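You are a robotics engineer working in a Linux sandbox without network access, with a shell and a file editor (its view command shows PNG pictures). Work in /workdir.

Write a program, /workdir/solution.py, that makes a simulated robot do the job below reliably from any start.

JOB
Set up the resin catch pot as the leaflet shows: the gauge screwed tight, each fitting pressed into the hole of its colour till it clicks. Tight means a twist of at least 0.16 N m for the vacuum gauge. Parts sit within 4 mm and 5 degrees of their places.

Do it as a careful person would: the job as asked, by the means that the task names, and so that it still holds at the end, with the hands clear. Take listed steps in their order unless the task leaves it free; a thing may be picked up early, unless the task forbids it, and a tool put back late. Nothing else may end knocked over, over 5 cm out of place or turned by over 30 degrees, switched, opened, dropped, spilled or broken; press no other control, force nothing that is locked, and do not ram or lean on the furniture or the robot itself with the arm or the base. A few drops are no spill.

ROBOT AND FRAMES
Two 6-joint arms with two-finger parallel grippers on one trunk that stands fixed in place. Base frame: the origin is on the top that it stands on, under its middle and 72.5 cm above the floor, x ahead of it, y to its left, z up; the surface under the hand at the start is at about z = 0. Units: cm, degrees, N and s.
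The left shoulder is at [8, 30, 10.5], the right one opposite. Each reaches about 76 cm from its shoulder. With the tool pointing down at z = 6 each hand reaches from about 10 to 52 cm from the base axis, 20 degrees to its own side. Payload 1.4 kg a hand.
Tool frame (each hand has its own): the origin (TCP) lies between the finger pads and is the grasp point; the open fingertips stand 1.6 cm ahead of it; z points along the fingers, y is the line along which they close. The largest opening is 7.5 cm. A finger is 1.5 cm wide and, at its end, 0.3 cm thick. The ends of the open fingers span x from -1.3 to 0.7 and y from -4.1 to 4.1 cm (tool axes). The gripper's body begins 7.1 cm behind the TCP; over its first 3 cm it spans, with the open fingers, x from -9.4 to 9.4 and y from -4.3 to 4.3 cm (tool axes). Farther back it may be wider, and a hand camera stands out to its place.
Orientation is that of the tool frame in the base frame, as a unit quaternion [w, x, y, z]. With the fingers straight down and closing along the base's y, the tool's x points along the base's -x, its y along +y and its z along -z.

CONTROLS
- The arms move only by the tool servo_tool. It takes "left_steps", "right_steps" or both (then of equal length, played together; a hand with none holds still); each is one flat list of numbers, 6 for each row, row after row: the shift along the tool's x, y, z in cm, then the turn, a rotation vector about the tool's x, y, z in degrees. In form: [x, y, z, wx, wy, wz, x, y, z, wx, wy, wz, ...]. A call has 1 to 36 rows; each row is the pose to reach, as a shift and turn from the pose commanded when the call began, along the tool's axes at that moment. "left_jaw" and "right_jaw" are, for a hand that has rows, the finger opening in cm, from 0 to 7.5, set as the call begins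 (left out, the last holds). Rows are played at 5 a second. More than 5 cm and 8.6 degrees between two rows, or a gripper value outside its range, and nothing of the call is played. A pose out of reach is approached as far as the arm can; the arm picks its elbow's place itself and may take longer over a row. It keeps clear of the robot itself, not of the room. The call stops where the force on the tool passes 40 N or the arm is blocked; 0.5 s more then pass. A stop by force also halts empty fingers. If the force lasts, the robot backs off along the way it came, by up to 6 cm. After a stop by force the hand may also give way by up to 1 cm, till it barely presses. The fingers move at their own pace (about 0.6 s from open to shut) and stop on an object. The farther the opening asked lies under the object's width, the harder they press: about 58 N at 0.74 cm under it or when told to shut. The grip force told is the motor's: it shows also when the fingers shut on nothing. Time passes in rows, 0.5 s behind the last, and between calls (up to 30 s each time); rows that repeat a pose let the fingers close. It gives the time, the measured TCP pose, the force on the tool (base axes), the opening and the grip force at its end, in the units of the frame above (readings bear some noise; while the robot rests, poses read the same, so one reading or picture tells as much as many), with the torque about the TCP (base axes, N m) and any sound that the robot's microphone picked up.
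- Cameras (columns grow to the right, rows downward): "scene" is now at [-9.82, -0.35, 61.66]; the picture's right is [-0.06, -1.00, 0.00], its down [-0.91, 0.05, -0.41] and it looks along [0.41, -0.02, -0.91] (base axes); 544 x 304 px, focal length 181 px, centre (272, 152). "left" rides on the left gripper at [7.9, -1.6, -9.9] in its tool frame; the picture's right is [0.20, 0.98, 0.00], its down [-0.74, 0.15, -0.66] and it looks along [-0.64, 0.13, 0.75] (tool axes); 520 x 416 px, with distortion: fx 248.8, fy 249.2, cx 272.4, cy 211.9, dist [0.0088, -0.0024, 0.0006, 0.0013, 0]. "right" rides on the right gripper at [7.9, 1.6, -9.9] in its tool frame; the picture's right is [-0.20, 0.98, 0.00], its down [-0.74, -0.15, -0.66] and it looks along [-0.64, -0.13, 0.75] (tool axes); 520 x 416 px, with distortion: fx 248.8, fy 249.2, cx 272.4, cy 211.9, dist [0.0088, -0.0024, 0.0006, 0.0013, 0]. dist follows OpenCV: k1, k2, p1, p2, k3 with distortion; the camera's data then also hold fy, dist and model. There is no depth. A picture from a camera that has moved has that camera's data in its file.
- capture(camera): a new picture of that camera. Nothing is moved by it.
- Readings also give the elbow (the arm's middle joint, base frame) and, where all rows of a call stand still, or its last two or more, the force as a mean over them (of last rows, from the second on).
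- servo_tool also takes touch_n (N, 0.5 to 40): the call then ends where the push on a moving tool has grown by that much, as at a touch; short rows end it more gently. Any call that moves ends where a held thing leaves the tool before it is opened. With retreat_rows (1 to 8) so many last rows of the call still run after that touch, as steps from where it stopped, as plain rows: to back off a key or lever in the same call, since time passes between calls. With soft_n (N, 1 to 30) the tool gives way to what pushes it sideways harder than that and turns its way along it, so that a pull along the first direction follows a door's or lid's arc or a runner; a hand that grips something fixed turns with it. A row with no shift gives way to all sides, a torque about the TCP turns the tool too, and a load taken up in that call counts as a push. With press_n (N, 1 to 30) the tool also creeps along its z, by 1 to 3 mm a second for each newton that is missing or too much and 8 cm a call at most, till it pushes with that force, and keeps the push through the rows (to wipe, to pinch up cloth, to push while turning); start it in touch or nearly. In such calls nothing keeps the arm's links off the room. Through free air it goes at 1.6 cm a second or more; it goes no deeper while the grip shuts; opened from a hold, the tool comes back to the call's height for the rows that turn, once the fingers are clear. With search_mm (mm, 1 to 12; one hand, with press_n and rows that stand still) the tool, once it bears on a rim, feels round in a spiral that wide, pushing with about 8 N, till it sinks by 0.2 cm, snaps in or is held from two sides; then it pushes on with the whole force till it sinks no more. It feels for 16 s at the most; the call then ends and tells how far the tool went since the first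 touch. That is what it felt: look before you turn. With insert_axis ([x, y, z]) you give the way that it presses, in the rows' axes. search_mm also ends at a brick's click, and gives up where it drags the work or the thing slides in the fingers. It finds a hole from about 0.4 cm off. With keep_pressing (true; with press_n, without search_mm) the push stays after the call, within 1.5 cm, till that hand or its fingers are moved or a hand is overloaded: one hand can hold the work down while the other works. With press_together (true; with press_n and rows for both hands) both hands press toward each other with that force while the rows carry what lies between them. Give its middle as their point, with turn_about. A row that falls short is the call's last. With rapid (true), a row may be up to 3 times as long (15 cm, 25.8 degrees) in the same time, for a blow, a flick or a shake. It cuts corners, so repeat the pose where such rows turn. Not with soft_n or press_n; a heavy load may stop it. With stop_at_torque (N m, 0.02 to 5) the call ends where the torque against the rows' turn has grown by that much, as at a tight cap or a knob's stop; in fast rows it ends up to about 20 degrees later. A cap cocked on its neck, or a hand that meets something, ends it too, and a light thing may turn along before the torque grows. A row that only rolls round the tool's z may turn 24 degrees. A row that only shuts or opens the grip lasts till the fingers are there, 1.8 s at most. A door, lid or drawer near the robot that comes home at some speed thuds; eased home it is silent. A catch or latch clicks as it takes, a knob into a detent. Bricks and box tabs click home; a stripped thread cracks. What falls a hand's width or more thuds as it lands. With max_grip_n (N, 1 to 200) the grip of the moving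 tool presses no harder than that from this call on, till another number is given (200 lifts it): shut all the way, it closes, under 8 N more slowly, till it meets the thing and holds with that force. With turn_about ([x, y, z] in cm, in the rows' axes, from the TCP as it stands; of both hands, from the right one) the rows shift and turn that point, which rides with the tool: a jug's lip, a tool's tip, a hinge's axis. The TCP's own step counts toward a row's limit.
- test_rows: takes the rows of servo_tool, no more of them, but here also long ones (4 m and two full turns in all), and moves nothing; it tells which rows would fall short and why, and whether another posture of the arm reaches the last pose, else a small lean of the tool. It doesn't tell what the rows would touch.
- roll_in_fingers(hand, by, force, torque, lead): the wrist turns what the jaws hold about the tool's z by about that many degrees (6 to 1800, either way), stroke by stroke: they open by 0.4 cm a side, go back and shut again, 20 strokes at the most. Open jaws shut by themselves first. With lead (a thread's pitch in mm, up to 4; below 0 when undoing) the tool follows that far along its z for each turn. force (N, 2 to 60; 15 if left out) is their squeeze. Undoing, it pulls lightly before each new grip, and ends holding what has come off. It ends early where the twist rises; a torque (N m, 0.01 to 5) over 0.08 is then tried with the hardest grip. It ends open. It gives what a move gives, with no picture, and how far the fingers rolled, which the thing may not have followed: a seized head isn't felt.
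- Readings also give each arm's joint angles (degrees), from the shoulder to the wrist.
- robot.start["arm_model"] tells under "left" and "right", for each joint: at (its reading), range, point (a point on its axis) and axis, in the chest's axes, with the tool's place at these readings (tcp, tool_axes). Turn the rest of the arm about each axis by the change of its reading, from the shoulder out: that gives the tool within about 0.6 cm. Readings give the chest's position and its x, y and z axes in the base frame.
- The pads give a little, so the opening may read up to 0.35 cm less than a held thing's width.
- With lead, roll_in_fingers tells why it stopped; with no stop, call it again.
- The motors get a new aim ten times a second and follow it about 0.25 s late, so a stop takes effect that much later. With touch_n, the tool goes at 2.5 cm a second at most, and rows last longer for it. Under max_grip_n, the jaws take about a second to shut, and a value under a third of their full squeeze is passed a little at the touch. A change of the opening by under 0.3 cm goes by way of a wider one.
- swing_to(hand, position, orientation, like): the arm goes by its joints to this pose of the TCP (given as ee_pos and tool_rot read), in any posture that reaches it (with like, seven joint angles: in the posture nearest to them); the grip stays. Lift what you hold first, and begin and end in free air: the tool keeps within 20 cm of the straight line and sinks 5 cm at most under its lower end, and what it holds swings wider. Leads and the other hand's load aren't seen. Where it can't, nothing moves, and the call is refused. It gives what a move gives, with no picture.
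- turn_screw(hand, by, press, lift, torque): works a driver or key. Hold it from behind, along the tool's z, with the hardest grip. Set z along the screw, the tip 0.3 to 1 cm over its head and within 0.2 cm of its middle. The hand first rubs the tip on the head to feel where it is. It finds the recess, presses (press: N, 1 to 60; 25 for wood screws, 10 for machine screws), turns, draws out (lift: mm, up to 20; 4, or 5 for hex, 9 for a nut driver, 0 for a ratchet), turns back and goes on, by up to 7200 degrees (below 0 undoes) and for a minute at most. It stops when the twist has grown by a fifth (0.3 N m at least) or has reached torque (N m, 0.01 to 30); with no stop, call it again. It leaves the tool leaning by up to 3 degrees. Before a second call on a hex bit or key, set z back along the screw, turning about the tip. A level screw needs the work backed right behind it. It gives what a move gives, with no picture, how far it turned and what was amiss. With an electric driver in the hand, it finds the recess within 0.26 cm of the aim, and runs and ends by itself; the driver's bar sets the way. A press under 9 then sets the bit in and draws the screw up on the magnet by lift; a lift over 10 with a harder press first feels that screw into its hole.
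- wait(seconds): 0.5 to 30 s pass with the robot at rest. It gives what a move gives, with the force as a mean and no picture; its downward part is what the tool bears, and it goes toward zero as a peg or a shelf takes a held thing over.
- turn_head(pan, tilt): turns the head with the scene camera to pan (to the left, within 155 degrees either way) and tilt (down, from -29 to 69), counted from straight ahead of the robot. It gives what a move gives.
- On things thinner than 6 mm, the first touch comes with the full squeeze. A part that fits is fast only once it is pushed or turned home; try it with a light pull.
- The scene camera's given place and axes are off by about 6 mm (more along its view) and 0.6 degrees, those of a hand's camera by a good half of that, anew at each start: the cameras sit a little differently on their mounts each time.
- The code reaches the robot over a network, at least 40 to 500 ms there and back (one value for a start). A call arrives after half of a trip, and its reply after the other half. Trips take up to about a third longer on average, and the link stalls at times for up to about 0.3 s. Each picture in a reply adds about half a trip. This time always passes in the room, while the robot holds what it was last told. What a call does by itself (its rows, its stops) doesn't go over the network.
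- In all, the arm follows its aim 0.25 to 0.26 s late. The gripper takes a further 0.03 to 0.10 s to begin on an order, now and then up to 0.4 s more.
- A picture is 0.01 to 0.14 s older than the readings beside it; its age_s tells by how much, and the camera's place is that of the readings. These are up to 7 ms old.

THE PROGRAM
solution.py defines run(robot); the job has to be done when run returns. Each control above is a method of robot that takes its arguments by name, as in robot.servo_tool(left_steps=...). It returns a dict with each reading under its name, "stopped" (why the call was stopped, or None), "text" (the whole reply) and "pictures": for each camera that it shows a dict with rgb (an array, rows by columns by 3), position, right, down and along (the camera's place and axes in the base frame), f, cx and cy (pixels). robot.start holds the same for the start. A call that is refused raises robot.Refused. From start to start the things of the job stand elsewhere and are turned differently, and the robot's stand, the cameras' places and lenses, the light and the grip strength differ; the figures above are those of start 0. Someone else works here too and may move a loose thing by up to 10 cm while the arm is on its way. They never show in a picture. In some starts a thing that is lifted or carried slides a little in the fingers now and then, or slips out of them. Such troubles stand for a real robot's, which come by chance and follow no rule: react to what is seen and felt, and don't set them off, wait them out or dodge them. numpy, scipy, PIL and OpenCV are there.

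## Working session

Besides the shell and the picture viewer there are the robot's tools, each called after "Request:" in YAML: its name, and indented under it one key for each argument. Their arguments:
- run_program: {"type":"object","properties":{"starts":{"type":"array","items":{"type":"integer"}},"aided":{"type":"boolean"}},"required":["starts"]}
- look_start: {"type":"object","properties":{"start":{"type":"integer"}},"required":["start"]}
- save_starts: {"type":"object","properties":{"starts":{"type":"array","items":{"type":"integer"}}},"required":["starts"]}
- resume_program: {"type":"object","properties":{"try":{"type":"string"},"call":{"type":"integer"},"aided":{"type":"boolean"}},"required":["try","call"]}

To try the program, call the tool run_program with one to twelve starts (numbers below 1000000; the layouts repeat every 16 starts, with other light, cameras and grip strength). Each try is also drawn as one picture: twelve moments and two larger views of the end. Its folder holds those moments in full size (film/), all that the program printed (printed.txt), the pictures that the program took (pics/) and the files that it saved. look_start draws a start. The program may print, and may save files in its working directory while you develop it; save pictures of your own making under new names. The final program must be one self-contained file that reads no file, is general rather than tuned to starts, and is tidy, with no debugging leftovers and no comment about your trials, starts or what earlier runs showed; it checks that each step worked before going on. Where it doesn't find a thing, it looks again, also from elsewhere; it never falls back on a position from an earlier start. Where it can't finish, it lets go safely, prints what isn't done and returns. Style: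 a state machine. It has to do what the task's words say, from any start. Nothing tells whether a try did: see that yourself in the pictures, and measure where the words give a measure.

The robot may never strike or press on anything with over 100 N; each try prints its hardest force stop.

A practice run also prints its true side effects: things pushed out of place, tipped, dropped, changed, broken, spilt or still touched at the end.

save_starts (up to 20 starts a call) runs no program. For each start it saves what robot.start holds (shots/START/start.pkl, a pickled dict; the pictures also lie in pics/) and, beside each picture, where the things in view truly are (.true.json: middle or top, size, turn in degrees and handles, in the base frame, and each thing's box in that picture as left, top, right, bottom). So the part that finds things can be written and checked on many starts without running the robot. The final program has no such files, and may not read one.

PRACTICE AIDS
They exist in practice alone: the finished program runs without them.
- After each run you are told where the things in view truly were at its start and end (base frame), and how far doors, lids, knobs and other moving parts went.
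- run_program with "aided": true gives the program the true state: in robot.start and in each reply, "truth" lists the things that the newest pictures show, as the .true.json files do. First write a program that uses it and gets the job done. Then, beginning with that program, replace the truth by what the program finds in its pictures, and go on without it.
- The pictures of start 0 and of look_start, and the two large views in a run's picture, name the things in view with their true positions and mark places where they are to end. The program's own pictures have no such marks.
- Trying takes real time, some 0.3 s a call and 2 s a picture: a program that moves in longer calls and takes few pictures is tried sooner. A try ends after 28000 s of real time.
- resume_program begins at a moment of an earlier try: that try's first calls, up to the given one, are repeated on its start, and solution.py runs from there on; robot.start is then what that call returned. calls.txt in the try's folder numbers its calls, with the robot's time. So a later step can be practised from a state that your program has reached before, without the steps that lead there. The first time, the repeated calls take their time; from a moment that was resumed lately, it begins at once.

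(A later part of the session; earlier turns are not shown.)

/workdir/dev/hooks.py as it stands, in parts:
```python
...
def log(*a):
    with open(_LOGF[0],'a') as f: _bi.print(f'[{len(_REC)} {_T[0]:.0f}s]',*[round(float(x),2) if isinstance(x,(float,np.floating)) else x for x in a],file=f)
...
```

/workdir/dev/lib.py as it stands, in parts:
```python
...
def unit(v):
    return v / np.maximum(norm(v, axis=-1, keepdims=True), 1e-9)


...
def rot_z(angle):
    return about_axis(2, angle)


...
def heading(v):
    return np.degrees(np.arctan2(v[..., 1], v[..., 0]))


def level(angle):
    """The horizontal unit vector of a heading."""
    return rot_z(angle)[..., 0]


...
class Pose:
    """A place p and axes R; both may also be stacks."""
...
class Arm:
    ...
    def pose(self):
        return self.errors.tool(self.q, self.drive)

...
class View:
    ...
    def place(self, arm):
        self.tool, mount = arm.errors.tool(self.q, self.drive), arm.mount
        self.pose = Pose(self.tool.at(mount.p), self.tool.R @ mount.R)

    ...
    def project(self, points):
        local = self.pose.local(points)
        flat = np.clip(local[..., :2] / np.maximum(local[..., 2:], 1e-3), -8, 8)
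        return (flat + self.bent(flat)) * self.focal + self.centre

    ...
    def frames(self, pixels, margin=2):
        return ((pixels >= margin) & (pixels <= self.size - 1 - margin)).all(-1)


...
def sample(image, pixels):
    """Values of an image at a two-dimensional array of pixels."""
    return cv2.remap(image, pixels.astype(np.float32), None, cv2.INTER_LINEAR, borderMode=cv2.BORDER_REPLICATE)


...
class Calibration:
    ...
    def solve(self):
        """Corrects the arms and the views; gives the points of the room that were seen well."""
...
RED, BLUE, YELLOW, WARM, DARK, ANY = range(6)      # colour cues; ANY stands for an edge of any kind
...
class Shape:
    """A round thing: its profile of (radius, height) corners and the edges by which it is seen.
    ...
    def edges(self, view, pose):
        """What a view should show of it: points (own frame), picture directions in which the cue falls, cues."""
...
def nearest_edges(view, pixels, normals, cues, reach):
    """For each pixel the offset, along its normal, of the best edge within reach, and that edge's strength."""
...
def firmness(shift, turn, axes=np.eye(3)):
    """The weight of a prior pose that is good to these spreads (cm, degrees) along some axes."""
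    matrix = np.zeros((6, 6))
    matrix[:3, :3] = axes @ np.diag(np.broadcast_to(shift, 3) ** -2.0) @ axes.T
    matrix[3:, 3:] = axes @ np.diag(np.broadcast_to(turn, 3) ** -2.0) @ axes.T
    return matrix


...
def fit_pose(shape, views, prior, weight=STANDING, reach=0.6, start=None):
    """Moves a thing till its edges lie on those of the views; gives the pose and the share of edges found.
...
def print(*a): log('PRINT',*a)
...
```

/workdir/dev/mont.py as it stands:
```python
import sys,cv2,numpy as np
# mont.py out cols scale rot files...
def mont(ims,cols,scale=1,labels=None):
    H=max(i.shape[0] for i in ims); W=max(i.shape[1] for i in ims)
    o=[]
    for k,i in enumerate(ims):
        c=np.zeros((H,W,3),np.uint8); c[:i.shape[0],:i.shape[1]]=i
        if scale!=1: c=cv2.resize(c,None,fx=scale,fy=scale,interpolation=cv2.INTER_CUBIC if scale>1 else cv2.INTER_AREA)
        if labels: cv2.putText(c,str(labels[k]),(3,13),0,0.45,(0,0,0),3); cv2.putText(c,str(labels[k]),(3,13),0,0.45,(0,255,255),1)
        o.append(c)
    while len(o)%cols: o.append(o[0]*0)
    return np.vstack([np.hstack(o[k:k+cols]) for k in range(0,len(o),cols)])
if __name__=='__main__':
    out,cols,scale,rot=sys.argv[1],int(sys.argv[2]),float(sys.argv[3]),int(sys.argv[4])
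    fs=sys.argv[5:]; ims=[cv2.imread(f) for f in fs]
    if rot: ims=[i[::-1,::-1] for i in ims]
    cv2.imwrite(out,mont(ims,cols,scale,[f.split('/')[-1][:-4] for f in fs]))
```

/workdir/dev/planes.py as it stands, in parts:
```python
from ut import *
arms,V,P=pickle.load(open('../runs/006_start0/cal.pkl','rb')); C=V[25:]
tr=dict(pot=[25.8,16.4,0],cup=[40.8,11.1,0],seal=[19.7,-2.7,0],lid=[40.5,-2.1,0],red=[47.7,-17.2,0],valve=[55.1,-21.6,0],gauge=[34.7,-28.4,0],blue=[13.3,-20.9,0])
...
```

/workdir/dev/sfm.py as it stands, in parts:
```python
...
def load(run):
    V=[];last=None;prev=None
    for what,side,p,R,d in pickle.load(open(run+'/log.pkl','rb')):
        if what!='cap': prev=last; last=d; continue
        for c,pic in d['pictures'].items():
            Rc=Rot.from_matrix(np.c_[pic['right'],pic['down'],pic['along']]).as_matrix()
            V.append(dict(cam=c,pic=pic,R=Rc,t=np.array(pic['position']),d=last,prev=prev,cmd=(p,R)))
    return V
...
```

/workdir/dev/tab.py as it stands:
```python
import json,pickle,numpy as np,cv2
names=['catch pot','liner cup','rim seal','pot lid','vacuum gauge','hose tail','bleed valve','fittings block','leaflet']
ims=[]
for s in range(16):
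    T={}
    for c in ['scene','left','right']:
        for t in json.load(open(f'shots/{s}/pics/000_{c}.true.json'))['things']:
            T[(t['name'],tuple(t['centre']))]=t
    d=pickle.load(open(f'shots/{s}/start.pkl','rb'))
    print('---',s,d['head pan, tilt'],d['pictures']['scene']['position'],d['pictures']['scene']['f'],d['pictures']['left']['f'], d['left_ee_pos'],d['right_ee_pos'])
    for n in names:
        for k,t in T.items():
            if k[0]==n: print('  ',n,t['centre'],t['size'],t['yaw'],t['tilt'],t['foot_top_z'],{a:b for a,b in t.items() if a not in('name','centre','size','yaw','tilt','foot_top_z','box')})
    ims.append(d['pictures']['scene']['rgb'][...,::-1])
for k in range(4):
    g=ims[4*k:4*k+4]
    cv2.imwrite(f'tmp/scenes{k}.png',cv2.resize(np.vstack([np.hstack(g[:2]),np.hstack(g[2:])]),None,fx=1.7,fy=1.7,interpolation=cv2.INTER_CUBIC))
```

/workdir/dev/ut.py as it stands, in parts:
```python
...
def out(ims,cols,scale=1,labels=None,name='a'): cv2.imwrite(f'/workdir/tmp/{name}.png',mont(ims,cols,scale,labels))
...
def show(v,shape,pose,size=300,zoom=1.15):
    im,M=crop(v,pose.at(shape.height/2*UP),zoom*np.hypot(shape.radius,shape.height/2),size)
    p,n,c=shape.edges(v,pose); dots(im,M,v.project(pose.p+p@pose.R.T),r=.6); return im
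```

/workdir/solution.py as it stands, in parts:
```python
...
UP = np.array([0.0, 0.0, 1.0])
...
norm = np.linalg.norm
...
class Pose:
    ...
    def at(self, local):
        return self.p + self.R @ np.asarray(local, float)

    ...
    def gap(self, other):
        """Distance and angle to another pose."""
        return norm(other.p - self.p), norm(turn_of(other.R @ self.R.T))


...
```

View /workdir/tmp/a.png

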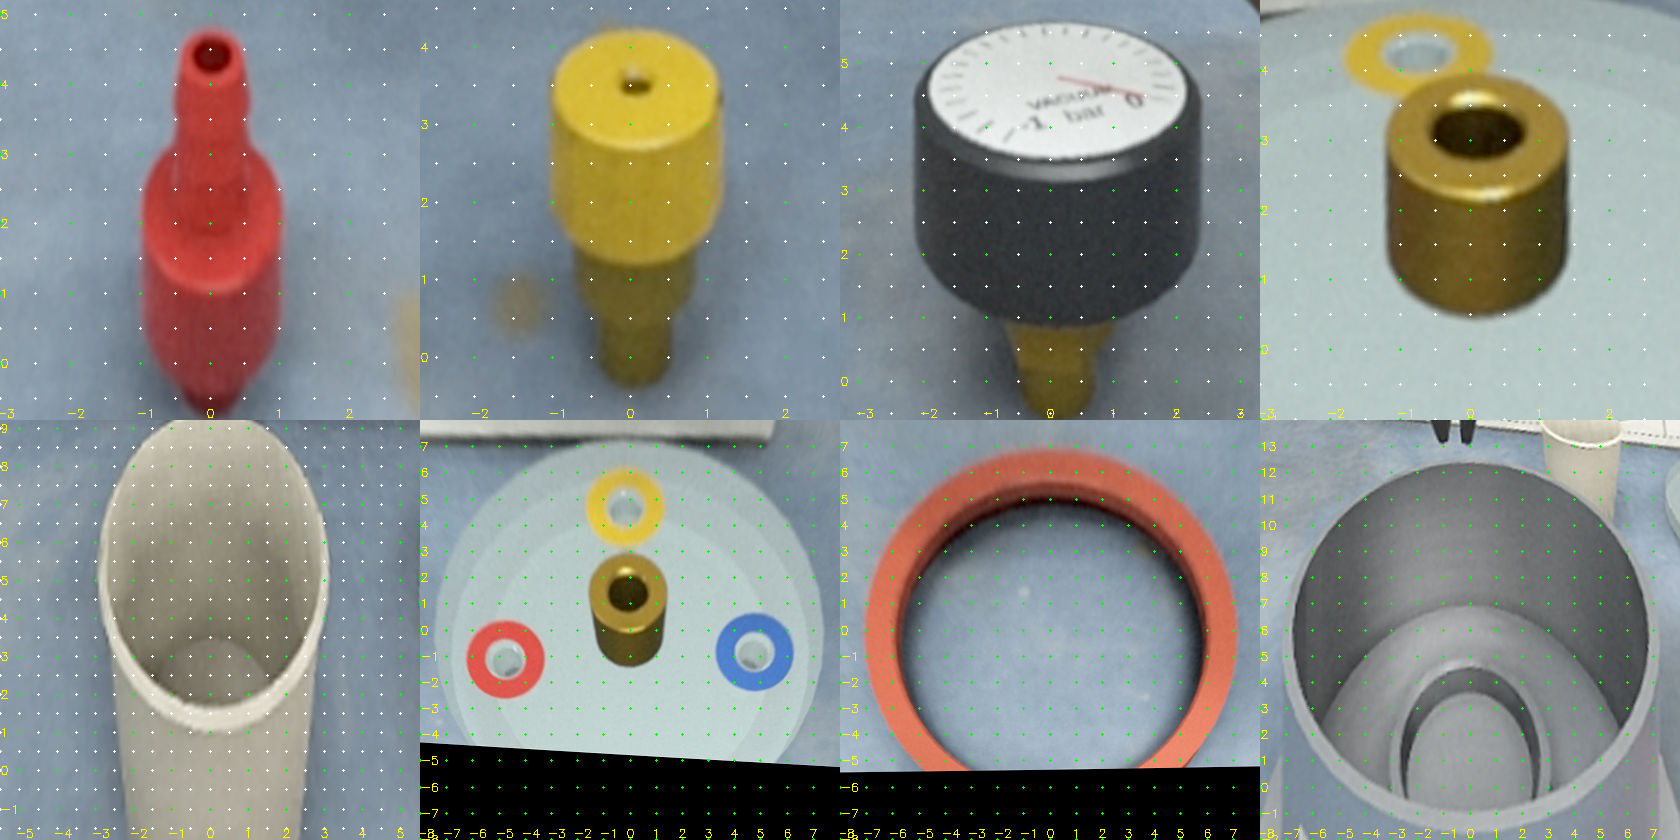

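```bash
cd /workdir/dev && cat > rz.py <<'E'
from planes import *
for v in V: v.screens=[]
def rzmap(c,views,rmax,zmax,r0=0.2,st=.025,z0=-.3):
    r,z=np.meshgrid(np.arange(r0,rmax,st),np.arange(z0,zmax,st)); tot=np.zeros(r.shape); cnt=np.zeros(r.shape)+1e-6
    for v in views:
        sc=v.focal[0]/norm(v.pose.p-c)
        if sc<8.5: continue
        L=np.log(cv2.GaussianBlur(v.rgb.astype(np.float32),(0,0),.6)+20); gx=cv2.Sobel(L,-1,1,0)/8; gy=cv2.Sobel(L,-1,0,1)/8
        for a in range(0,360,12):
            o=level(float(a)); P=c+r[...,None]*o+z[...,None]*UP; px=v.project(P); t=unit(v.project(P+.02*np.cross(UP,o))-px)
            ok=v.frames(px)&(px[...,1]<235)
            g=norm(sample(gx,px)*t[...,1:]-sample(gy,px)*t[...,:1],axis=-1)
            tot+=ok*sc*g/(g+.08); cnt+=ok*sc
    return r,z,tot/cnt
def peaks(r,z,m,n=10):
    mx=ndimage.maximum_filter(m,9); i=np.argwhere(m==mx); i=i[np.argsort(-m[tuple(i.T)])][:n]
    return [(round(float(r[a,b]),2),round(float(z[a,b]),2),round(float(m[a,b]),2)) for a,b in i]
if __name__=='__main__':
  ims=[]
  for n,k,idx,rm,zm,r0,st in [('catch pot','pot',[0,1,2],8,9,1.5,.04),('liner cup','cup',[3,1],3.3,7,1.5,.03),('rim seal','seal',[4,5],7.6,2,5,.025),('pot lid','lid',[6,7],8,3.8,.3,.03),('vacuum gauge','gauge',[13,12,11],2.6,5.2,.2,.025)]:
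    p,s=fit_pose(SHAPES[n],[C[i] for i in idx],Pose(np.array(tr[k]),np.eye(3)))
    vs=V[1:25]+C[:16]
    c=np.array(tr[k],float)
    r,z,m=rzmap(c,vs,rm,zm,r0,st); print(n,p.p-tr[k],peaks(r,z,m))
    ims.append(cv2.resize(cv2.applyColorMap((255*m/m.max()).astype(np.uint8)[::-1],cv2.COLORMAP_JET),None,fx=st*45,fy=st*45))
    if k=='lid':
        for h in HOLES:
            sh=Shape([(0,0),(2,0),(2,.1),(0,.1)],None,[(1.47,.1*UP,HOLE_CUES[h],1)])
            hp,s=fit_pose(sh,[C[6],C[7]]+vs[:24],Pose(p.at(HOLES[h]+1.5*UP),np.eye(3)),firmness(1,.01))
            d=hp.p-c; print(h,hp.p,norm(d[:2]),heading(d),s,peaks(*rzmap(hp.p*[1,1,0],vs,2,2.2),4))
  out(ims,5)
E
time python3 rz.py
```

```text
catch pot [-0.1  -0.08 -0.28] [(2.62, 1.66, 0.7), (2.42, 0.58, 0.67), (6.22, 8.38, 0.67), (2.74, 0.06, 0.61), (6.3, 0.58, 0.52), (6.1, 0.9, 0.52), (6.42, 0.02, 0.49), (5.5, 2.22, 0.41), (5.58, 2.62, 0.4), (7.1, 6.86, 0.37)]
liner cup [-0.13  0.02  0.05] [(2.82, 6.6, 0.7), (2.22, -0.15, 0.41), (2.37, 0.18, 0.39), (2.07, 5.19, 0.38), (2.13, 4.83, 0.36), (1.86, 4.86, 0.36), (2.64, 3.87, 0.35), (2.43, 0.6, 0.35), (2.46, 1.68, 0.35), (2.37, 1.05, 0.34)]
rim seal [-0.1  -0.01 -0.02] [(5.98, 1.2, 0.75), (7.13, 1.3, 0.71), (6.05, -0.05, 0.61), (6.85, -0.3, 0.57)]
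pot lid [-0.18  0.02  0.14] [(0.63, 3.09, 0.79), (1.29, 3.09, 0.74), (0.93, 3.48, 0.67), (1.2, 1.5, 0.65), (0.3, 3.6, 0.62), (0.3, 2.28, 0.61), (0.78, 1.02, 0.53), (7.5, 1.53, 0.52), (0.6, 2.43, 0.52), (7.29, 1.77, 0.5)]
bleed valve [45.12 -1.94  1.64] 4.625188167709209 2.0115769880740784 0.9083732941974803 [(0.8, 1.75, 0.78), (1.4, 1.73, 0.77), (0.2, 1.13, 0.64), (1.07, 2.05, 0.63)]
red hose tail [39.43  2.67  1.53] 4.88480161467068 102.67762220303001 0.9255277801963148 [(1.47, 1.63, 0.76), (0.75, 1.65, 0.75), (0.28, 1.0, 0.58), (1.02, 2.1, 0.57)]
blue hose tail [39.76 -6.92  1.47] 4.873086300669543 -98.79331056746291 0.9657735574536561 [(1.47, 1.63, 0.78), (0.77, 1.65, 0.75), (0.4, 0.78, 0.58), (1.12, 2.03, 0.55)]
vacuum gauge [-0.12 -0.12  0.09] [(2.07, 4.73, 0.71), (0.28, 3.43, 0.45), (2.17, 2.83, 0.45), (0.2, 2.23, 0.43), (2.37, 4.05, 0.43), (2.07, 2.35, 0.4), (1.32, 0.9, 0.4), (0.8, 0.15, 0.39), (2.32, 3.68, 0.39), (1.12, 0.63, 0.39)]
real	0m9.631s
user	0m9.482s
sys	0m0.348s
```

View /workdir/tmp/a.png

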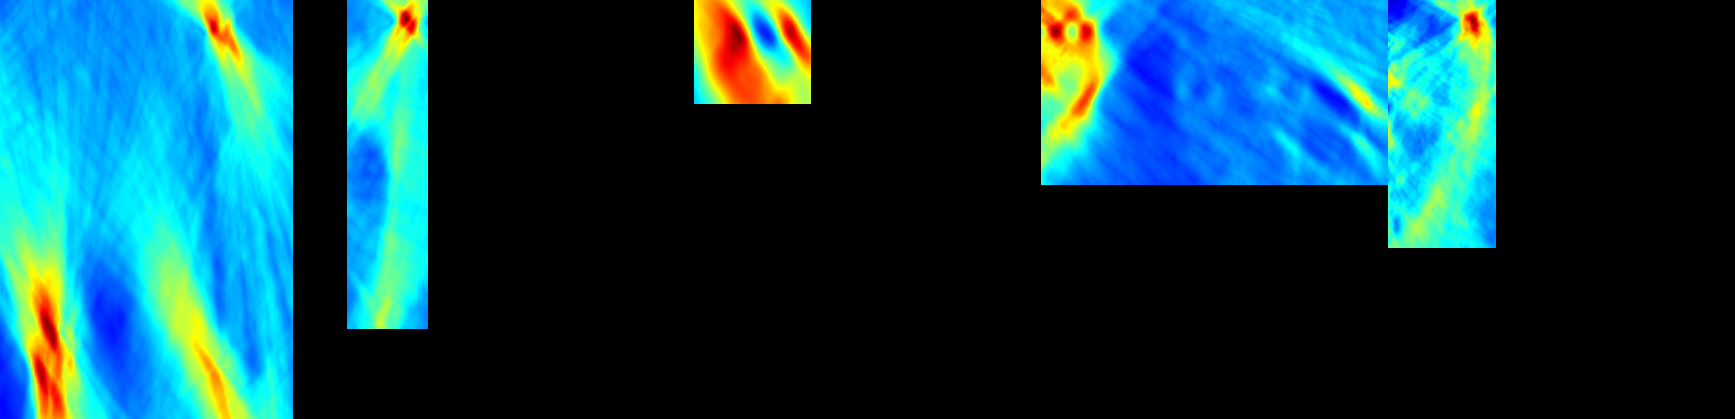

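```bash
cd /workdir/dev && cat > dims.py <<'E'
from ut import *
def truth(s):
    T={}
    for c in ['scene','left','right']:
        for t in json.load(open(f'/workdir/shots/{s}/pics/000_{c}.true.json'))['things']: T[(t['name'],tuple(t['centre']))]=t
    return list(T.values())
def sets():
    o=[]
    for r in ['006_start0','005_start9','005_start1002','005_start5007']:
        arms,V,P=pickle.load(open(f'/workdir/runs/{r}/cal.pkl','rb'))
        for v in V: v.screens=[]
        o.append((V[:41],truth(r.split('start')[1])))
    return o
def refine(name,make,theta,S,its=4,minsc=8):
    theta=dict(theta); keys=list(theta); data=[]
    for V,T in S:
        for t in T:
            if t['name']==name and t['tilt']==0:
                p=Pose(np.array(t['centre'][:2]+[0.]),rot_z(t['yaw']+90.)); sh=make(**theta)
                vs=[v for v in V if v.side and v.focal[0]/norm(v.pose.p-p.at(sh.height/2*UP))>minsc and len(sh.edges(v,p)[0])>40]
                vs.sort(key=lambda v:norm(v.pose.p-p.p))
                if vs: data.append([vs,p,p])
    for it in range(its):
        sh=make(**theta); n=len(keys); A=np.eye(n)/.3**2; b=np.zeros(n); shares=[]
        nud=[make(**{**theta,k:theta[k]+.01}) for k in keys]
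        for d in data:
            vs,p0,p=d; p,s=fit_pose(sh,vs,p0,firmness((2,2,.05),(.1,.1,3 if name=='pot lid' else .01)),.3,p); d[2]=p; shares.append((len(vs),round(float(s),2),np.round(p.p-p0.p,2).tolist()))
            m=n+4+2*len(vs); H=np.diag(np.r_[np.zeros(n),.1,.1,1/.05**2,.1,np.ones(2*len(vs))/1.]); g=np.zeros(m); g[n+2]=-p.p[2]/.05**2
            for i,v in enumerate(vs):
                pts,nr,cu=sh.edges(v,p); W=p.p+pts@p.R.T; px=v.project(W); sc=v.focal[0]/norm(v.pose.p-p.p)
                q,_=fit_pose(sh,[v],p,firmness(.1,.01),.15); slip=(v.project(q.p+pts@q.R.T)-px).mean(0)
                miss,st=nearest_edges(v,px+slip,nr,cu,3.); w=(sc/12)**2*st/(st+.08)/(1+(miss/1.2)**2); miss=miss+nr@slip
                rz=np.column_stack([norm(pts[:,:2],axis=1),pts[:,2]]); out_=unit(pts*[1,1,0])
                a=sh.profile; e=np.roll(a,-1,0)-a; tt=np.clip(((rz[:,None]-a)*e).sum(-1)/(e*e).sum(-1),0,1); dd=norm(a+tt[...,None]*e-rz[:,None],axis=-1); j=dd.argmin(1); tt=tt[np.arange(len(j)),j][:,None]
                J=np.zeros((len(pts),m))
                for k,s2 in enumerate(nud):
                    da=s2.profile-a; dr=(1-tt)*da[j]+tt*np.roll(da,-1,0)[j]; D=dr[:,:1]*out_+dr[:,1:]*UP
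                    for c1,c2 in zip(sh.circles,s2.circles):
                        on=(abs(norm(pts-c1[1],axis=1)-c1[0])<1e-6)&(abs(pts[:,2]-c1[1][2])<1e-6)&(cu==c1[2]); D[on]=unit(pts[on]-c1[1])*(c2[0]-c1[0])+c2[1]-c1[1]
                    J[:,k]=((v.project(W+D@p.R.T)-px)*nr).sum(1)/.01
                for k in range(3): J[:,n+k]=((v.project(W+.01*np.eye(3)[k])-px)*nr).sum(1)/.01
                J[:,n+3]=((v.project(W+.01*np.radians(np.cross(UP,W-p.p)))-px)*nr).sum(1)/.01
                J[:,n+4+2*i:n+6+2*i]=nr
                H+=J.T@(w[:,None]*J); g+=J.T@(w*miss)
            K=H[:n,n:]@np.linalg.inv(H[n:,n:]); A+=H[:n,:n]-K@H[n:,:n]; b+=g[:n]-K@g[n:]
        st=np.linalg.solve(A,b)
        for k,x in zip(keys,st): theta[k]+=x
    print(name,{k:(round(float(x),2),round(float(s),2)) for (k,x),s in zip(theta.items(),np.sqrt(np.diag(np.linalg.inv(A))))},shares)
    sh=make(**theta); return [show(v,sh,fit_pose(sh,[v],data[0][2],firmness(.1,.01),.15)[0],400) for v in data[0][0][:2]]
if __name__=='__main__':
    S=sets(); ims=[]
    ims+=refine('catch pot',lambda ri,ro,f,a,b,h,bz: Shape([(0,0),(7.5,0),(7.5,bz),(ro,bz),(ro,8.5),(ri,8.5),(ri,f),(b,f),(b,h),(a,h),(a,f),(0,f)],ANY,[(ri,8.5*UP,ANY,1),(ro,8.5*UP,ANY,1),(a,h*UP,ANY,1),(a,f*UP,ANY,1),(ri,f*UP,ANY,1)]),dict(ri=6.22,ro=6.6,f=.58,a=2.45,b=2.85,h=1.7,bz=.6),S)
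    ims+=refine('liner cup',lambda r0,r1,r2,z1,ri: Shape([(0,0),(r0,0),(r1,z1),(r2,z1),(r2,6.55),(ri,6.6),(0,6.6)],ANY,[(ri,6.6*UP,ANY,1)]),dict(r0=2.15,r1=2.65,r2=2.8,z1=6.35,ri=2.55),S)
    ims+=refine('rim seal',lambda ri,ro,z1,z2: Shape([(6.7,0),(ro,0),(ro,z2),(ri,z2),(ri,z1),(6.7,z1)],RED),dict(ri=5.9,ro=7.1,z1=.7,z2=1.35),S)
    ims+=refine('pot lid',lambda R,z0,f,rb,t,rh,a,r1,r2,bo: Shape([(0,0),(5.6,0),(5.6,z0),(R,z0),(R,f),(rb,f),(rb,t),(0,t)],ANY,[(r,rh*level(k*a*10)+f*UP,c,s) for k,c in ((0,YELLOW),(1,RED),(-1,BLUE)) for r,s in ((r1,1),(r2,-1))]+[(rb,t*UP,DARK,1),(rb,f*UP,DARK,1),(bo,t*UP,ANY,1)]),dict(R=7.4,z0=.6,f=1.65,rb=1.3,t=3.2,rh=4.8,a=10.,r1=1.47,r2=.72,bo=.65),S)
    ims+=refine('vacuum gauge',lambda rs,z1,rh,z2,R,z3,rd: Shape([(0,0),(rs-.1,0),(rs,.1),(rs,z1),(rh,z1),(rh,z2),(R,z2),(R,z3),(rd,4.8),(0,4.8)],DARK,[(rd,4.8*UP,DARK,-1)]),dict(rs=.58,z1=1.3,rh=.9,z2=2.7,R=2.2,z3=4.65,rd=2.),S)
    ims+=refine('bleed valve',lambda rs,z1,rh,z2,R: Shape([(0,0),(rs-.1,0),(rs,.1),(rs,z1),(rh,z1),(rh,z2),(R,z2),(R,3.47),(0,3.5)],YELLOW),dict(rs=.48,z1=.9,rh=.8,z2=2.1,R=1.1),S)
    out(ims,4)
E
time python3 dims.py
```

```text
catch pot {'ri': (6.21, 0.0), 'ro': (6.53, 0.0), 'f': (0.82, 0.01), 'a': (2.43, 0.01), 'b': (2.85, 0.3), 'h': (2.02, 0.02), 'bz': (0.61, 0.05)} [(11, 0.82, [-0.08, -0.01, -0.12]), (5, 0.37, [-0.01, 0.03, -0.05]), (13, 0.37, [-0.12, -0.02, 0.08]), (2, 0.49, [0.08, -0.05, -0.11])]
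liner cup {'r0': (2.22, 0.01), 'r1': (2.79, 0.01), 'r2': (2.88, 0.01), 'z1': (6.4, 0.03), 'ri': (2.74, 0.01)} [(8, 0.87, [-0.1, 0.04, 0.09]), (1, 0.53, [0.02, 0.18, -0.0]), (1, 0.42, [-0.11, 0.13, 0.01]), (9, 0.8, [-0.19, 0.2, 0.1])]
rim seal {'ri': (5.97, 0.0), 'ro': (7.14, 0.01), 'z1': (0.71, 0.01), 'z2': (1.24, 0.01)} [(15, 0.92, [-0.14, -0.05, 0.11]), (13, 0.13, [0.08, 0.1, -0.05]), (10, 0.9, [-0.99, 0.59, 0.1]), (5, 0.93, [0.01, 0.22, 0.01])]
pot lid {'R': (7.35, 0.01), 'z0': (0.72, 0.04), 'f': (1.79, 0.04), 'rb': (1.29, 0.0), 't': (3.28, 0.04), 'rh': (4.79, 0.01), 'a': (10.02, 0.01), 'r1': (1.44, 0.0), 'r2': (0.78, 0.0), 'bo': (0.62, 0.01)} [(11, 0.91, [-0.22, -0.06, -0.03]), (7, 0.2, [0.31, 0.13, -0.02]), (3, 0.2, [0.16, -0.09, 0.02]), (1, 0.95, [-0.04, 0.25, -0.03])]
vacuum gauge {'rs': (0.61, 0.01), 'z1': (1.28, 0.07), 'rh': (0.94, 0.03), 'z2': (2.87, 0.01), 'R': (2.17, 0.01), 'z3': (4.77, 0.01), 'rd': (1.95, 0.01)} [(5, 0.87, [-0.15, -0.11, 0.06]), (1, 0.78, [0.02, 0.13, -0.01])]
bleed valve {'rs': (0.48, 0.01), 'z1': (1.09, 0.03), 'rh': (0.77, 0.01), 'z2': (2.15, 0.02), 'R': (1.11, 0.01)} [(4, 0.92, [-0.04, -0.06, 0.06]), (1, 0.06, [-0.22, 0.08, -0.0]), (4, 0.22, [0.06, -0.06, 0.0])]
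real	0m31.390s
user	0m31.016s
sys	0m0.580s
```

View /workdir/tmp/a.png

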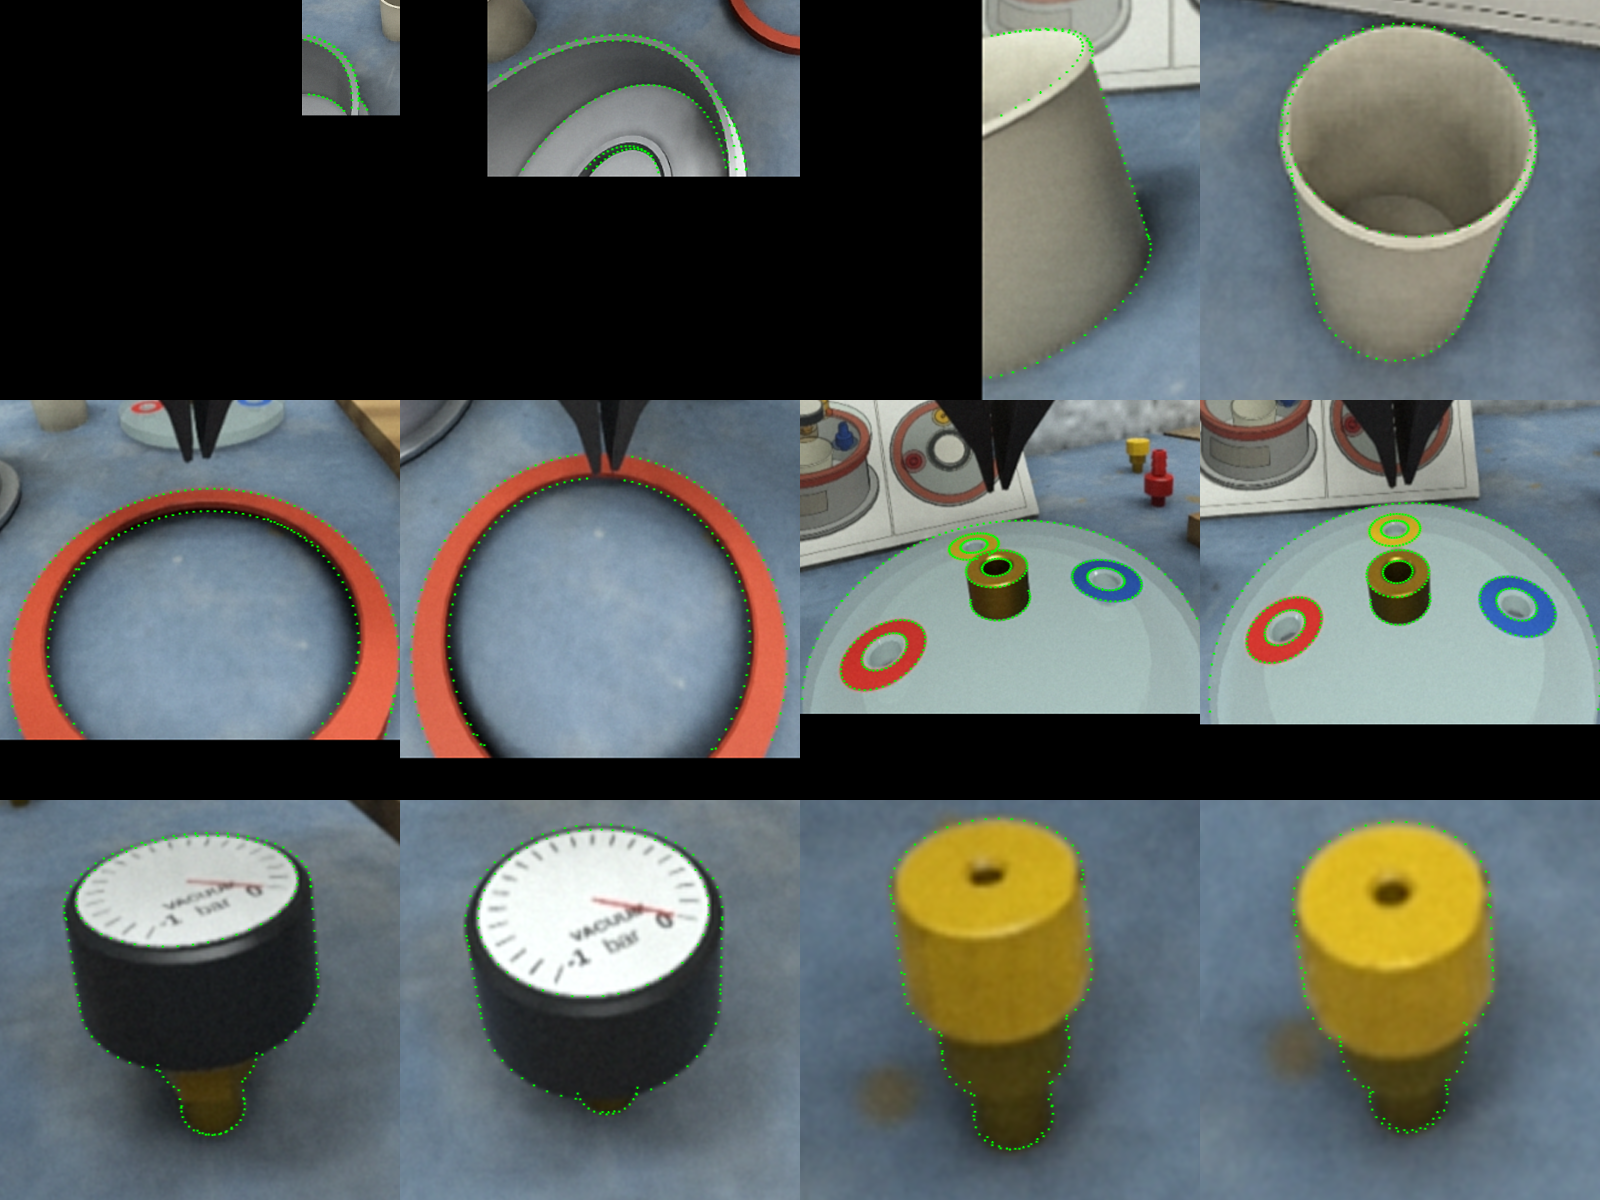

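```bash
cd /workdir && python3 dev/tab.py | grep -v -e leaflet -e '---' | awk -F'[][]' '{print $1,$4}' | sort | uniq -c; ls runs/005_start9; cat runs/005_start9/*.txt | tail -20 | cut -c1-300; cd dev; cat > t.py <<'E'
from dims import *
ims=[]
for V,T in sets()[1:]:
  for name in ['catch pot','liner cup','rim seal','pot lid','bleed valve']:
    t=[t for t in T if t['name']==name]
    if not t: ims.append(np.zeros((300,300,3),np.uint8)); continue
    t=t[0]
    p=Pose(np.array(t['centre'][:2]+[0.]),rot_z(t['yaw']+90.)); sh=SHAPES[name]
    v=max(V,key=lambda v:len(sh.edges(v,p)[0])/norm(v.pose.p-p.p)**.5); ims.append(show(v,sh,p,300,1.5))
out(ims,5)
E
python3 t.py
```

```text
     16    bleed valve  2.2, 2.2, 3.5
     16    catch pot  15.0, 15.0, 8.5
     16    fittings block  5.6, 22.0, 1.8
     31    hose tail  2.0, 2.0, 4.5
     16    liner cup  5.6, 5.5, 6.6
     16    pot lid  14.8, 14.8, 3.3
     16    rim seal  14.2, 14.2, 1.4
     16    vacuum gauge  4.4, 4.4, 4.8
cal.pkl
calls.txt
film
film.png
log.pkl
log.txt
pics
printed.txt
sfm.pkl
solution.py
steps.pkl
move left t 138.4 cmd [32.47 14.41 18.54] err [-0.01 -0.38  0.07] [-0.4  -0.43 -1.62] F [-1.2, -0.4, -1.3] w 2.01 0.1 None []
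move left t 139.6 cmd [32.44 14.55 18.39] err [ 0.01 -0.52  0.22] [-0.76 -0.6  -1.55] F [0.1, -0.9, 1.6] w 2.01 0.0 None []
move left t 140.7 cmd [32.4  14.7  18.25] err [ 0.13 -0.54  0.36] [-1.02 -0.93 -1.56] F [0.1, -0.3, 0.1] w 2.01 0.1 None []
move left t 141.9 cmd [32.36 14.84 18.1 ] err [ 0.23 -0.59  0.49] [-1.01 -1.44 -1.38] F [-1.1, 0.9, 0.5] w 2.01 0.0 None []
move left t 143.1 cmd [32.32 14.99 17.96] err [ 0.34 -0.64  0.63] [-1.29 -1.74 -1.25] F [0.7, -0.4, 0.3] w 2.01 0.1 None []
move left t 144.3 cmd [32.27 15.13 17.82] err [ 0.39 -0.63  0.73] [-1.46 -1.85 -1.38] F [-0.2, -0.1, 1.4] w 2.01 0.0 None []
move left t 145.5 cmd [32.23 15.27 17.68] err [ 0.48 -0.66  0.85] [-1.68 -2.21 -1.63] F [0.4, -1.1, 2.2] w 2.01 0.0 None []
move left t 146.7 cmd [32.19 15.42 17.54] err [ 0.42 -0.66  0.93] [-1.76 -2.21 -1.49] F [-0.2, 0.4, 1.4] w 2.01 0.1 None []
move left t 147.8 cmd [32.14 15.56 17.4 ] err [ 0.48 -0.7   1.01] [-1.86 -2.46 -1.59] F [0.3, -1.6, 2.0] w 2.01 0.0 None []
move left t 149.0 cmd [32.1  15.71 17.27] err [ 0.37 -0.66  0.88] [-1.82 -2.03 -1.48] F [-0.6, 0.0, 1.0] w 2.01 0.1 None []
move left t 150.2 cmd [32.05 15.85 17.13] err [ 0.38 -0.67  0.98] [-2.03 -2.25 -1.6 ] F [-0.5, -0.8, 2.0] w 2.01 0.1 None []
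move left t 151.4 cmd [32. 16. 17.] err [ 0.43 -0.78  1.06] [-2.23 -2.47 -1.71] F [0.4, -1.2, 2.1] w 2.01 0.1 None []
move left t 152.6 cmd [31.95 16.15 16.87] err [ 0.44 -0.66  0.88] [-1.68 -2.26 -1.46] F [-0.5, 0.0, 0.4] w 2.01 0.1 None []
move left t 153.8 cmd [31.9  16.29 16.74] err [ 0.42 -0.73  0.92] [-1.85 -2.25 -1.48] F [-0.5, 0.0, 1.7] w 2.01 0.1 None []
move left t 154.9 cmd [31.85 16.44 16.61] err [ 0.43 -0.75  0.96] [-1.94 -2.39 -1.47] F [-1.1, 0.1, 0.9] w 2.01 0.1 None []
move left t 156.1 cmd [31.8  16.58 16.48] err [ 0.44 -0.75  0.95] [-2.08 -2.39 -1.7 ] F [-0.6, -0.2, 0.8] w 2.01 0.1 None []
move left t 157.3 cmd [31.74 16.73 16.35] err [ 0.47 -0.87  1.03] [-2.31 -2.61 -1.7 ] F [-0.2, -0.7, 1.3] w 2.01 0.1 None []
wait left t 160.9 cmd [31.74 16.73 16.35] err [ 0.44 -0.79  0.94] [-2.05 -2.42 -1.54] F [-0.4, 0.6, 1.3] w 2.01 0.1 None []
wait left t 164.4 cmd [31.74 16.73 16.35] err [ 0.42 -0.76  0.89] [-2.02 -2.31 -1.54] F [-0.4, -1.3, 0.8] w 2.01 0.2 None []
wait left t 168.0 cmd [31.74 16.73 16.35] err [ 0.42 -0.72  0.83] [-1.93 -2.31 -1.38] F [-0.1, -0.4, 0.5] w 2.01 0.0 None []
```

View /workdir/tmp/a.png

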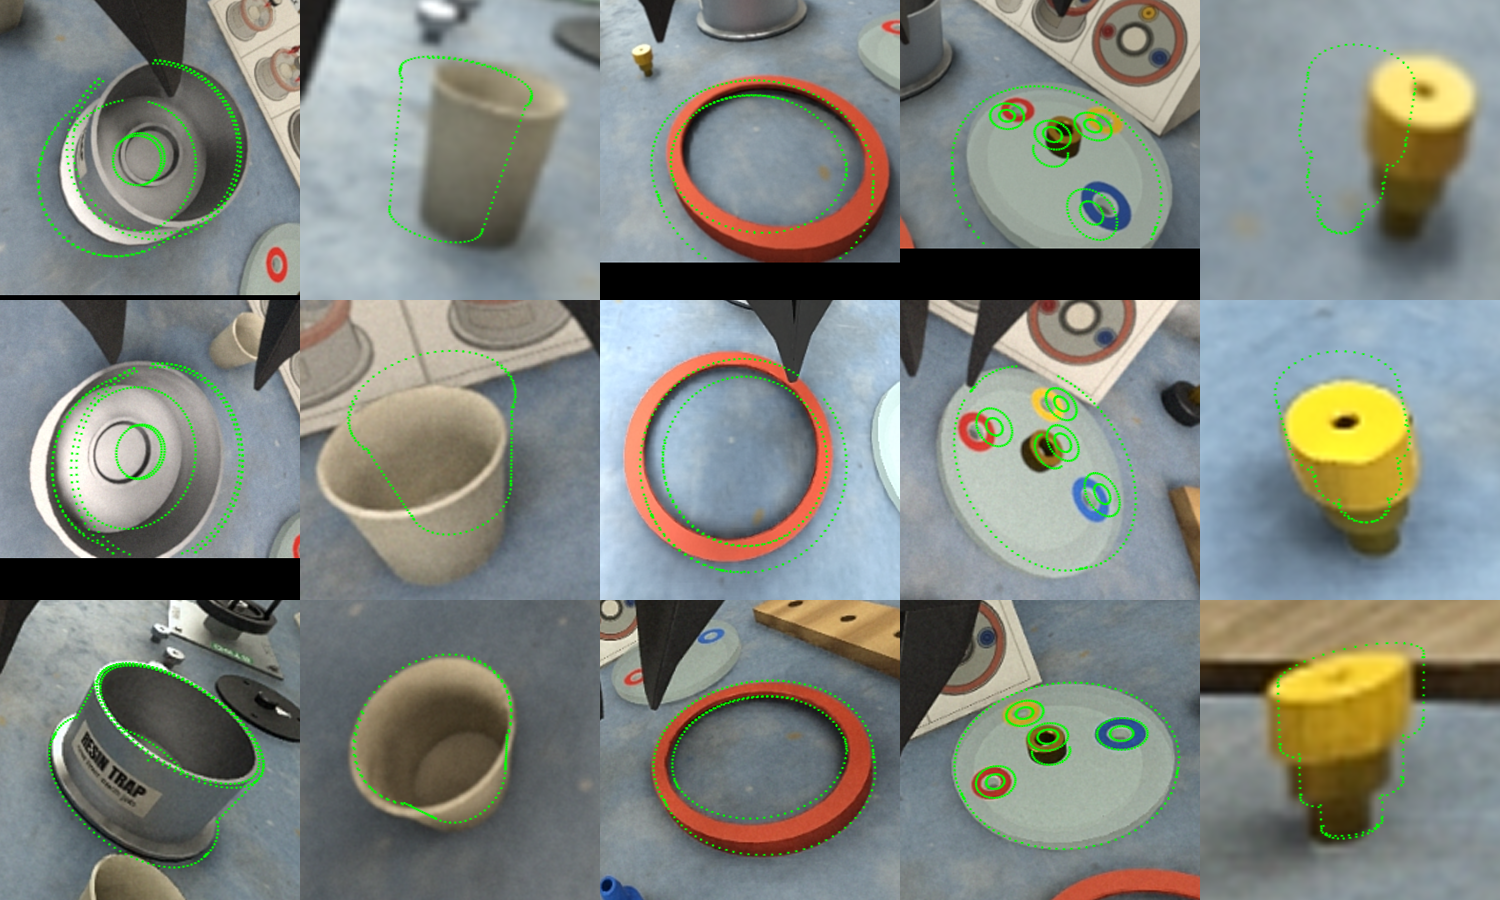

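```bash
cd /workdir/dev; cat t2.py; cat > t.py <<'E'
from dims import *
for r in ['005_start9','005_start1002','005_start5007']:
    arms,V,P=pickle.load(open(f'/workdir/runs/{r}/cal.pkl','rb')); print(len(V),[v.side for v in V].count('left'))
    A={a.side:a for a in arms}
    d=[]
    for v in V:
        if v.side: p=v.pose; v.place(A[v.side]); d.append(p.gap(v.pose))
    print(np.round(d,1).T); print([a.errors.values[[0,2]] for a in arms])
E
python3 t.py
```

```text
import sfm,sys
from sfm import *
# free SfM with a quota of table features, then anchor on the table plane
src=open('sfm.py').read()
src=src.replace("""k,de=cv2.SIFT_create(2000,contrastThreshold=0.008,enable_precise_upscale=True).detectAndCompute(g,m.astype(np.uint8))""",
"""S=cv2.SIFT_create(0,contrastThreshold=0.004,enable_precise_upscale=True); k=sorted(S.detect(g,m.astype(np.uint8)),key=lambda x:-x.response*x.size**.5)
    b=cv2.blur(v['pic']['rgb'].astype(np.float32),(9,9)); bl=lambda x:(lambda c:c[2]>1.12*c[0])(b[int(x.pt[1]),int(x.pt[0])])
    k=[x for x in k if bl(x)][:600]+[x for x in k if not bl(x)][:1000]; k,de=S.compute(g,k)""")
exec(src)
25 12
[[0.  0.1 0.  0.  0.  0.  0.  0.  0.  0.  0.1 0.  0.1 0.1 0.  0.  0.  0.  0.  0.  0.  0.  0.  0. ]
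 [0.2 0.2 0.1 0.1 0.2 0.1 0.2 0.2 0.1 0.1 0.1 0.1 0.1 0.1 0.1 0.1 0.1 0.1 0.1 0.1 0.1 0.2 0.1 0.2]]
[array([[-0.74, -0.27, -0.72, -3.59,  0.99, -3.07],
       [-0.19, -0.04,  0.05,  0.05, -0.54, -0.  ]]), array([[-1.48, -0.04,  0.09, -2.89,  2.84,  1.09],
       [ 0.01,  0.03,  0.  , -0.33, -1.07, -0.  ]])]
25 12
[[0.1 0.  0.1 0.1 0.1 0.  0.  0.  0.1 0.1 0.  0.  0.1 0.  0.  0.  0.  0.1 0.  0.  0.  0.  0.  0. ]
 [0.1 0.1 0.2 0.2 0.2 0.2 0.2 0.3 0.2 0.1 0.2 0.1 0.1 0.1 0.1 0.1 0.1 0.1 0.2 0.1 0.1 0.2 0.1 0.1]]
[array([[ 2.03, -0.44,  0.29,  4.91, -1.7 ,  2.05],
       [ 0.34,  0.24, -0.29, -0.  , -0.59,  0.  ]]), array([[ 1.68, -0.03,  0.41, -0.84, -0.82, -2.46],
       [-0.35, -0.15,  0.03, -0.17, -1.04,  0.  ]])]
25 12
[[0.1 0.  0.  0.1 0.1 0.1 0.  0.1 0.  0.  0.  0.  0.  0.  0.  0.  0.  0.  0.  0.  0.  0.  0.  0. ]
 [0.1 0.1 0.2 0.1 0.1 0.1 0.2 0.2 0.1 0.1 0.  0.  0.1 0.1 0.1 0.  0.1 0.1 0.1 0.1 0.  0.1 0.1 0. ]]
[array([[-0.51, -0.05, -0.58,  0.35,  2.44,  1.3 ],
       [-0.02, -0.13, -0.05,  0.01, -0.66, -0.  ]]), array([[ 0.09,  0.12, -0.22, -0.3 ,  0.73,  1.41],
       [ 0.02,  0.05,  0.02, -0.09, -0.78,  0.  ]])]
```

```bash
cd /workdir/dev; cat > t.py <<'E'
from dims import *
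for V,T in sets()[1:]:
  for name in ['catch pot','liner cup','rim seal','pot lid','bleed valve','vacuum gauge']:
    t=[t for t in T if t['name']==name][0]
    p=Pose(np.array(t['centre'][:2]+[0.]),rot_z(t['yaw']+90.)); sh=SHAPES[name]
    vs=sorted(V,key=lambda v:-len(sh.edges(v,p)[0])/norm(v.pose.p-p.p)**.5)[:4]
    print(name,p.p,[(v.side,)+(lambda r:(r[0].p-p.p,round(float(r[1]),2)))(fit_pose(sh,[v],p,reach=2.5)) for v in vs])
  print()
E
python3 t.py; grep -n "truth" /workdir/runs/005_start9/solution.py | head; python3 - <<'E'
import pickle
for s in (9,1002):
    L=pickle.load(open(f'/workdir/runs/005_start{s}/log.pkl','rb'))
    seen=set()
    for r in L:
        d=r[4]
        if isinstance(d,dict):
            for t in d.get('truth',[]):
                k=(t['name'],tuple(t['centre']))
                if k not in seen and t['name'] in('catch pot','rim seal','pot lid'): seen.add(k); print(s,k)
E
```

```text
catch pot [32.8 17.3  0. ] [('left', array([ 1.3 , -0.02,  0.03]), 0.59), ('left', array([ 1.74,  0.2 , -0.38]), 0.55), ('right', array([ 1.41, -0.04, -0.11]), 0.67), ('right', array([ 1.34,  0.01, -0.1 ]), 0.74)]
liner cup [24.1 34.8  0. ] [('right', array([ 1.45, -0.05,  0.05]), 0.93), ('right', array([ 1.5 , -0.05,  0.02]), 0.8), ('right', array([ 1.47, -0.02,  0.02]), 0.74), (None, array([ 1.66, -0.  ,  0.  ]), 0.88)]
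rim seal [22.3 -3.5  0. ] [('right', array([ 1.16,  0.05, -0.06]), 0.64), ('right', array([ 1.22,  0.15, -0.01]), 0.54), ('left', array([ 1.2 ,  0.07, -0.01]), 0.69), ('right', array([ 1.27,  0.14, -0.02]), 0.72)]
pot lid [41.3 -3.   0. ] [('right', array([ 1.21, -0.04,  0.01]), 0.66), ('left', array([ 1.16, -0.09,  0.02]), 0.67), ('right', array([ 1.21, -0.03,  0.01]), 0.73), ('left', array([ 1.19, -0.1 ,  0.04]), 0.71)]
bleed valve [16.4 11.2  0. ] [('right', array([ 1.26,  0.39, -0.04]), 0.7), ('right', array([ 1.35,  0.32, -0.03]), 0.68), ('right', array([ 1.3 ,  0.72, -0.02]), 0.59), ('right', array([ 1.27,  0.21, -0.03]), 0.79)]
vacuum gauge [ 50.8 -13.7   0. ] [('right', array([ 0.02,  0.22, -0.01]), 0.12), ('left', array([-0.24,  0.29,  0.  ]), 0.2), ('left', array([-1.22,  0.99, -0.01]), 0.24), ('left', array([-0.44,  0.26, -0.  ]), 0.17)]

catch pot [30.7 13.2  0. ] [('left', array([-1.37,  0.57, -0.06]), 0.41), ('left', array([-1.27,  0.57, -0.17]), 0.58), ('left', array([-1.01,  0.12, -0.46]), 0.48), ('left', array([-0.88,  0.46, -0.59]), 0.39)]
liner cup [47.  19.5  0. ] [('left', array([1.05, 0.21, 0.01]), 0.41), ('left', array([-0.57,  0.  , -0.01]), 0.38), ('left', array([-0.46,  0.2 , -0.  ]), 0.37), ('left', array([-1.2 ,  0.22, -0.  ]), 0.51)]
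rim seal [28.  -6.8  0. ] [('right', array([-1.04,  0.58, -0.01]), 0.61), ('left', array([-0.99,  0.51, -0.02]), 0.7), ('left', array([-1.  ,  0.53, -0.01]), 0.71), ('right', array([-0.94,  0.56, -0.03]), 0.72)]
pot lid [46.3 -8.   0. ] [('left', array([-0.97,  1.  ,  0.04]), 0.7), ('right', array([-0.3 ,  0.88, -0.2 ]), 0.33), ('right', array([-1.  ,  0.98,  0.07]), 0.55), ('right', array([-0.98,  1.02,  0.03]), 0.8)]
bleed valve [ 25.2 -20.2   0. ] [('right', array([-0.64,  0.44, -0.07]), 0.91), ('right', array([-0.54,  0.42, -0.08]), 0.85), ('left', array([-0.78,  0.35, -0.02]), 0.83), ('left', array([-0.66,  0.12, -0.08]), 0.63)]
vacuum gauge [ 61.3 -22.6   0. ] [('left', array([-1.92,  0.44, -0.01]), 0.21), ('right', array([-1.53, -0.05, -0.02]), 0.29), ('left', array([ 1.63, -0.21,  0.01]), 0.1), ('left', array([-1.55,  0.21,  0.01]), 0.3)]

catch pot [26.8 26.6  0. ] [('right', array([-0.17,  0.31, -0.16]), 0.79), ('left', array([-0.22,  0.11, -0.04]), 0.42), (None, array([-0.31,  0.13, -0.02]), 0.75), ('right', array([-0.17,  0.39, -0.02]), 0.74)]
liner cup [26.5 10.7  0. ] [('left', array([ 0.37, -0.1 , -0.22]), 0.51), ('left', array([-0.23,  0.12,  0.03]), 0.5), ('left', array([-0.22,  0.34,  0.03]), 0.52), ('left', array([-0.33,  0.05,  0.18]), 0.68)]
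rim seal [ 29.8 -18.    0. ] [('right', array([ 0.02,  0.16, -0.04]), 0.73), ('right', array([ 0.02,  0.2 , -0.01]), 0.71), ('left', array([ 0.02,  0.08, -0.04]), 0.77), ('left', array([ 0.01,  0.06, -0.03]), 0.82)]
pot lid [ 46.2 -19.6   0. ] [('right', array([0.04, 0.23, 0.06]), 0.78), ('left', array([0.08, 0.18, 0.02]), 0.7), ('left', array([0.06, 0.15, 0.01]), 0.78), ('left', array([0.12, 0.18, 0.  ]), 0.8)]
bleed valve [ 39.8 -45.9   0. ] [('right', array([ 0.26,  0.02, -0.02]), 0.77), ('right', array([ 0.16,  0.15, -0.03]), 0.77), ('left', array([ 0.59, -1.78,  0.  ]), 0.6), ('left', array([ 0.8 , -1.24, -0.  ]), 0.57)]
vacuum gauge [ 23.3 -36.1   0. ] [('right', array([ 0.07,  0.08, -0.06]), 0.64), ('left', array([ 0.02,  0.18, -0.02]), 0.56), ('left', array([ 0.04,  0.1 , -0.01]), 0.53), ('left', array([ 0.02,  0.21, -0.02]), 0.54)]

9 ('catch pot', (32.8, 17.3, 4.3))
9 ('rim seal', (22.3, -3.5, 0.7))
9 ('pot lid', (41.3, -3.0, 1.7))
1002 ('catch pot', (30.7, 13.2, 4.3))
1002 ('rim seal', (28.0, -6.8, 0.7))
1002 ('pot lid', (46.3, -8.0, 1.7))
```

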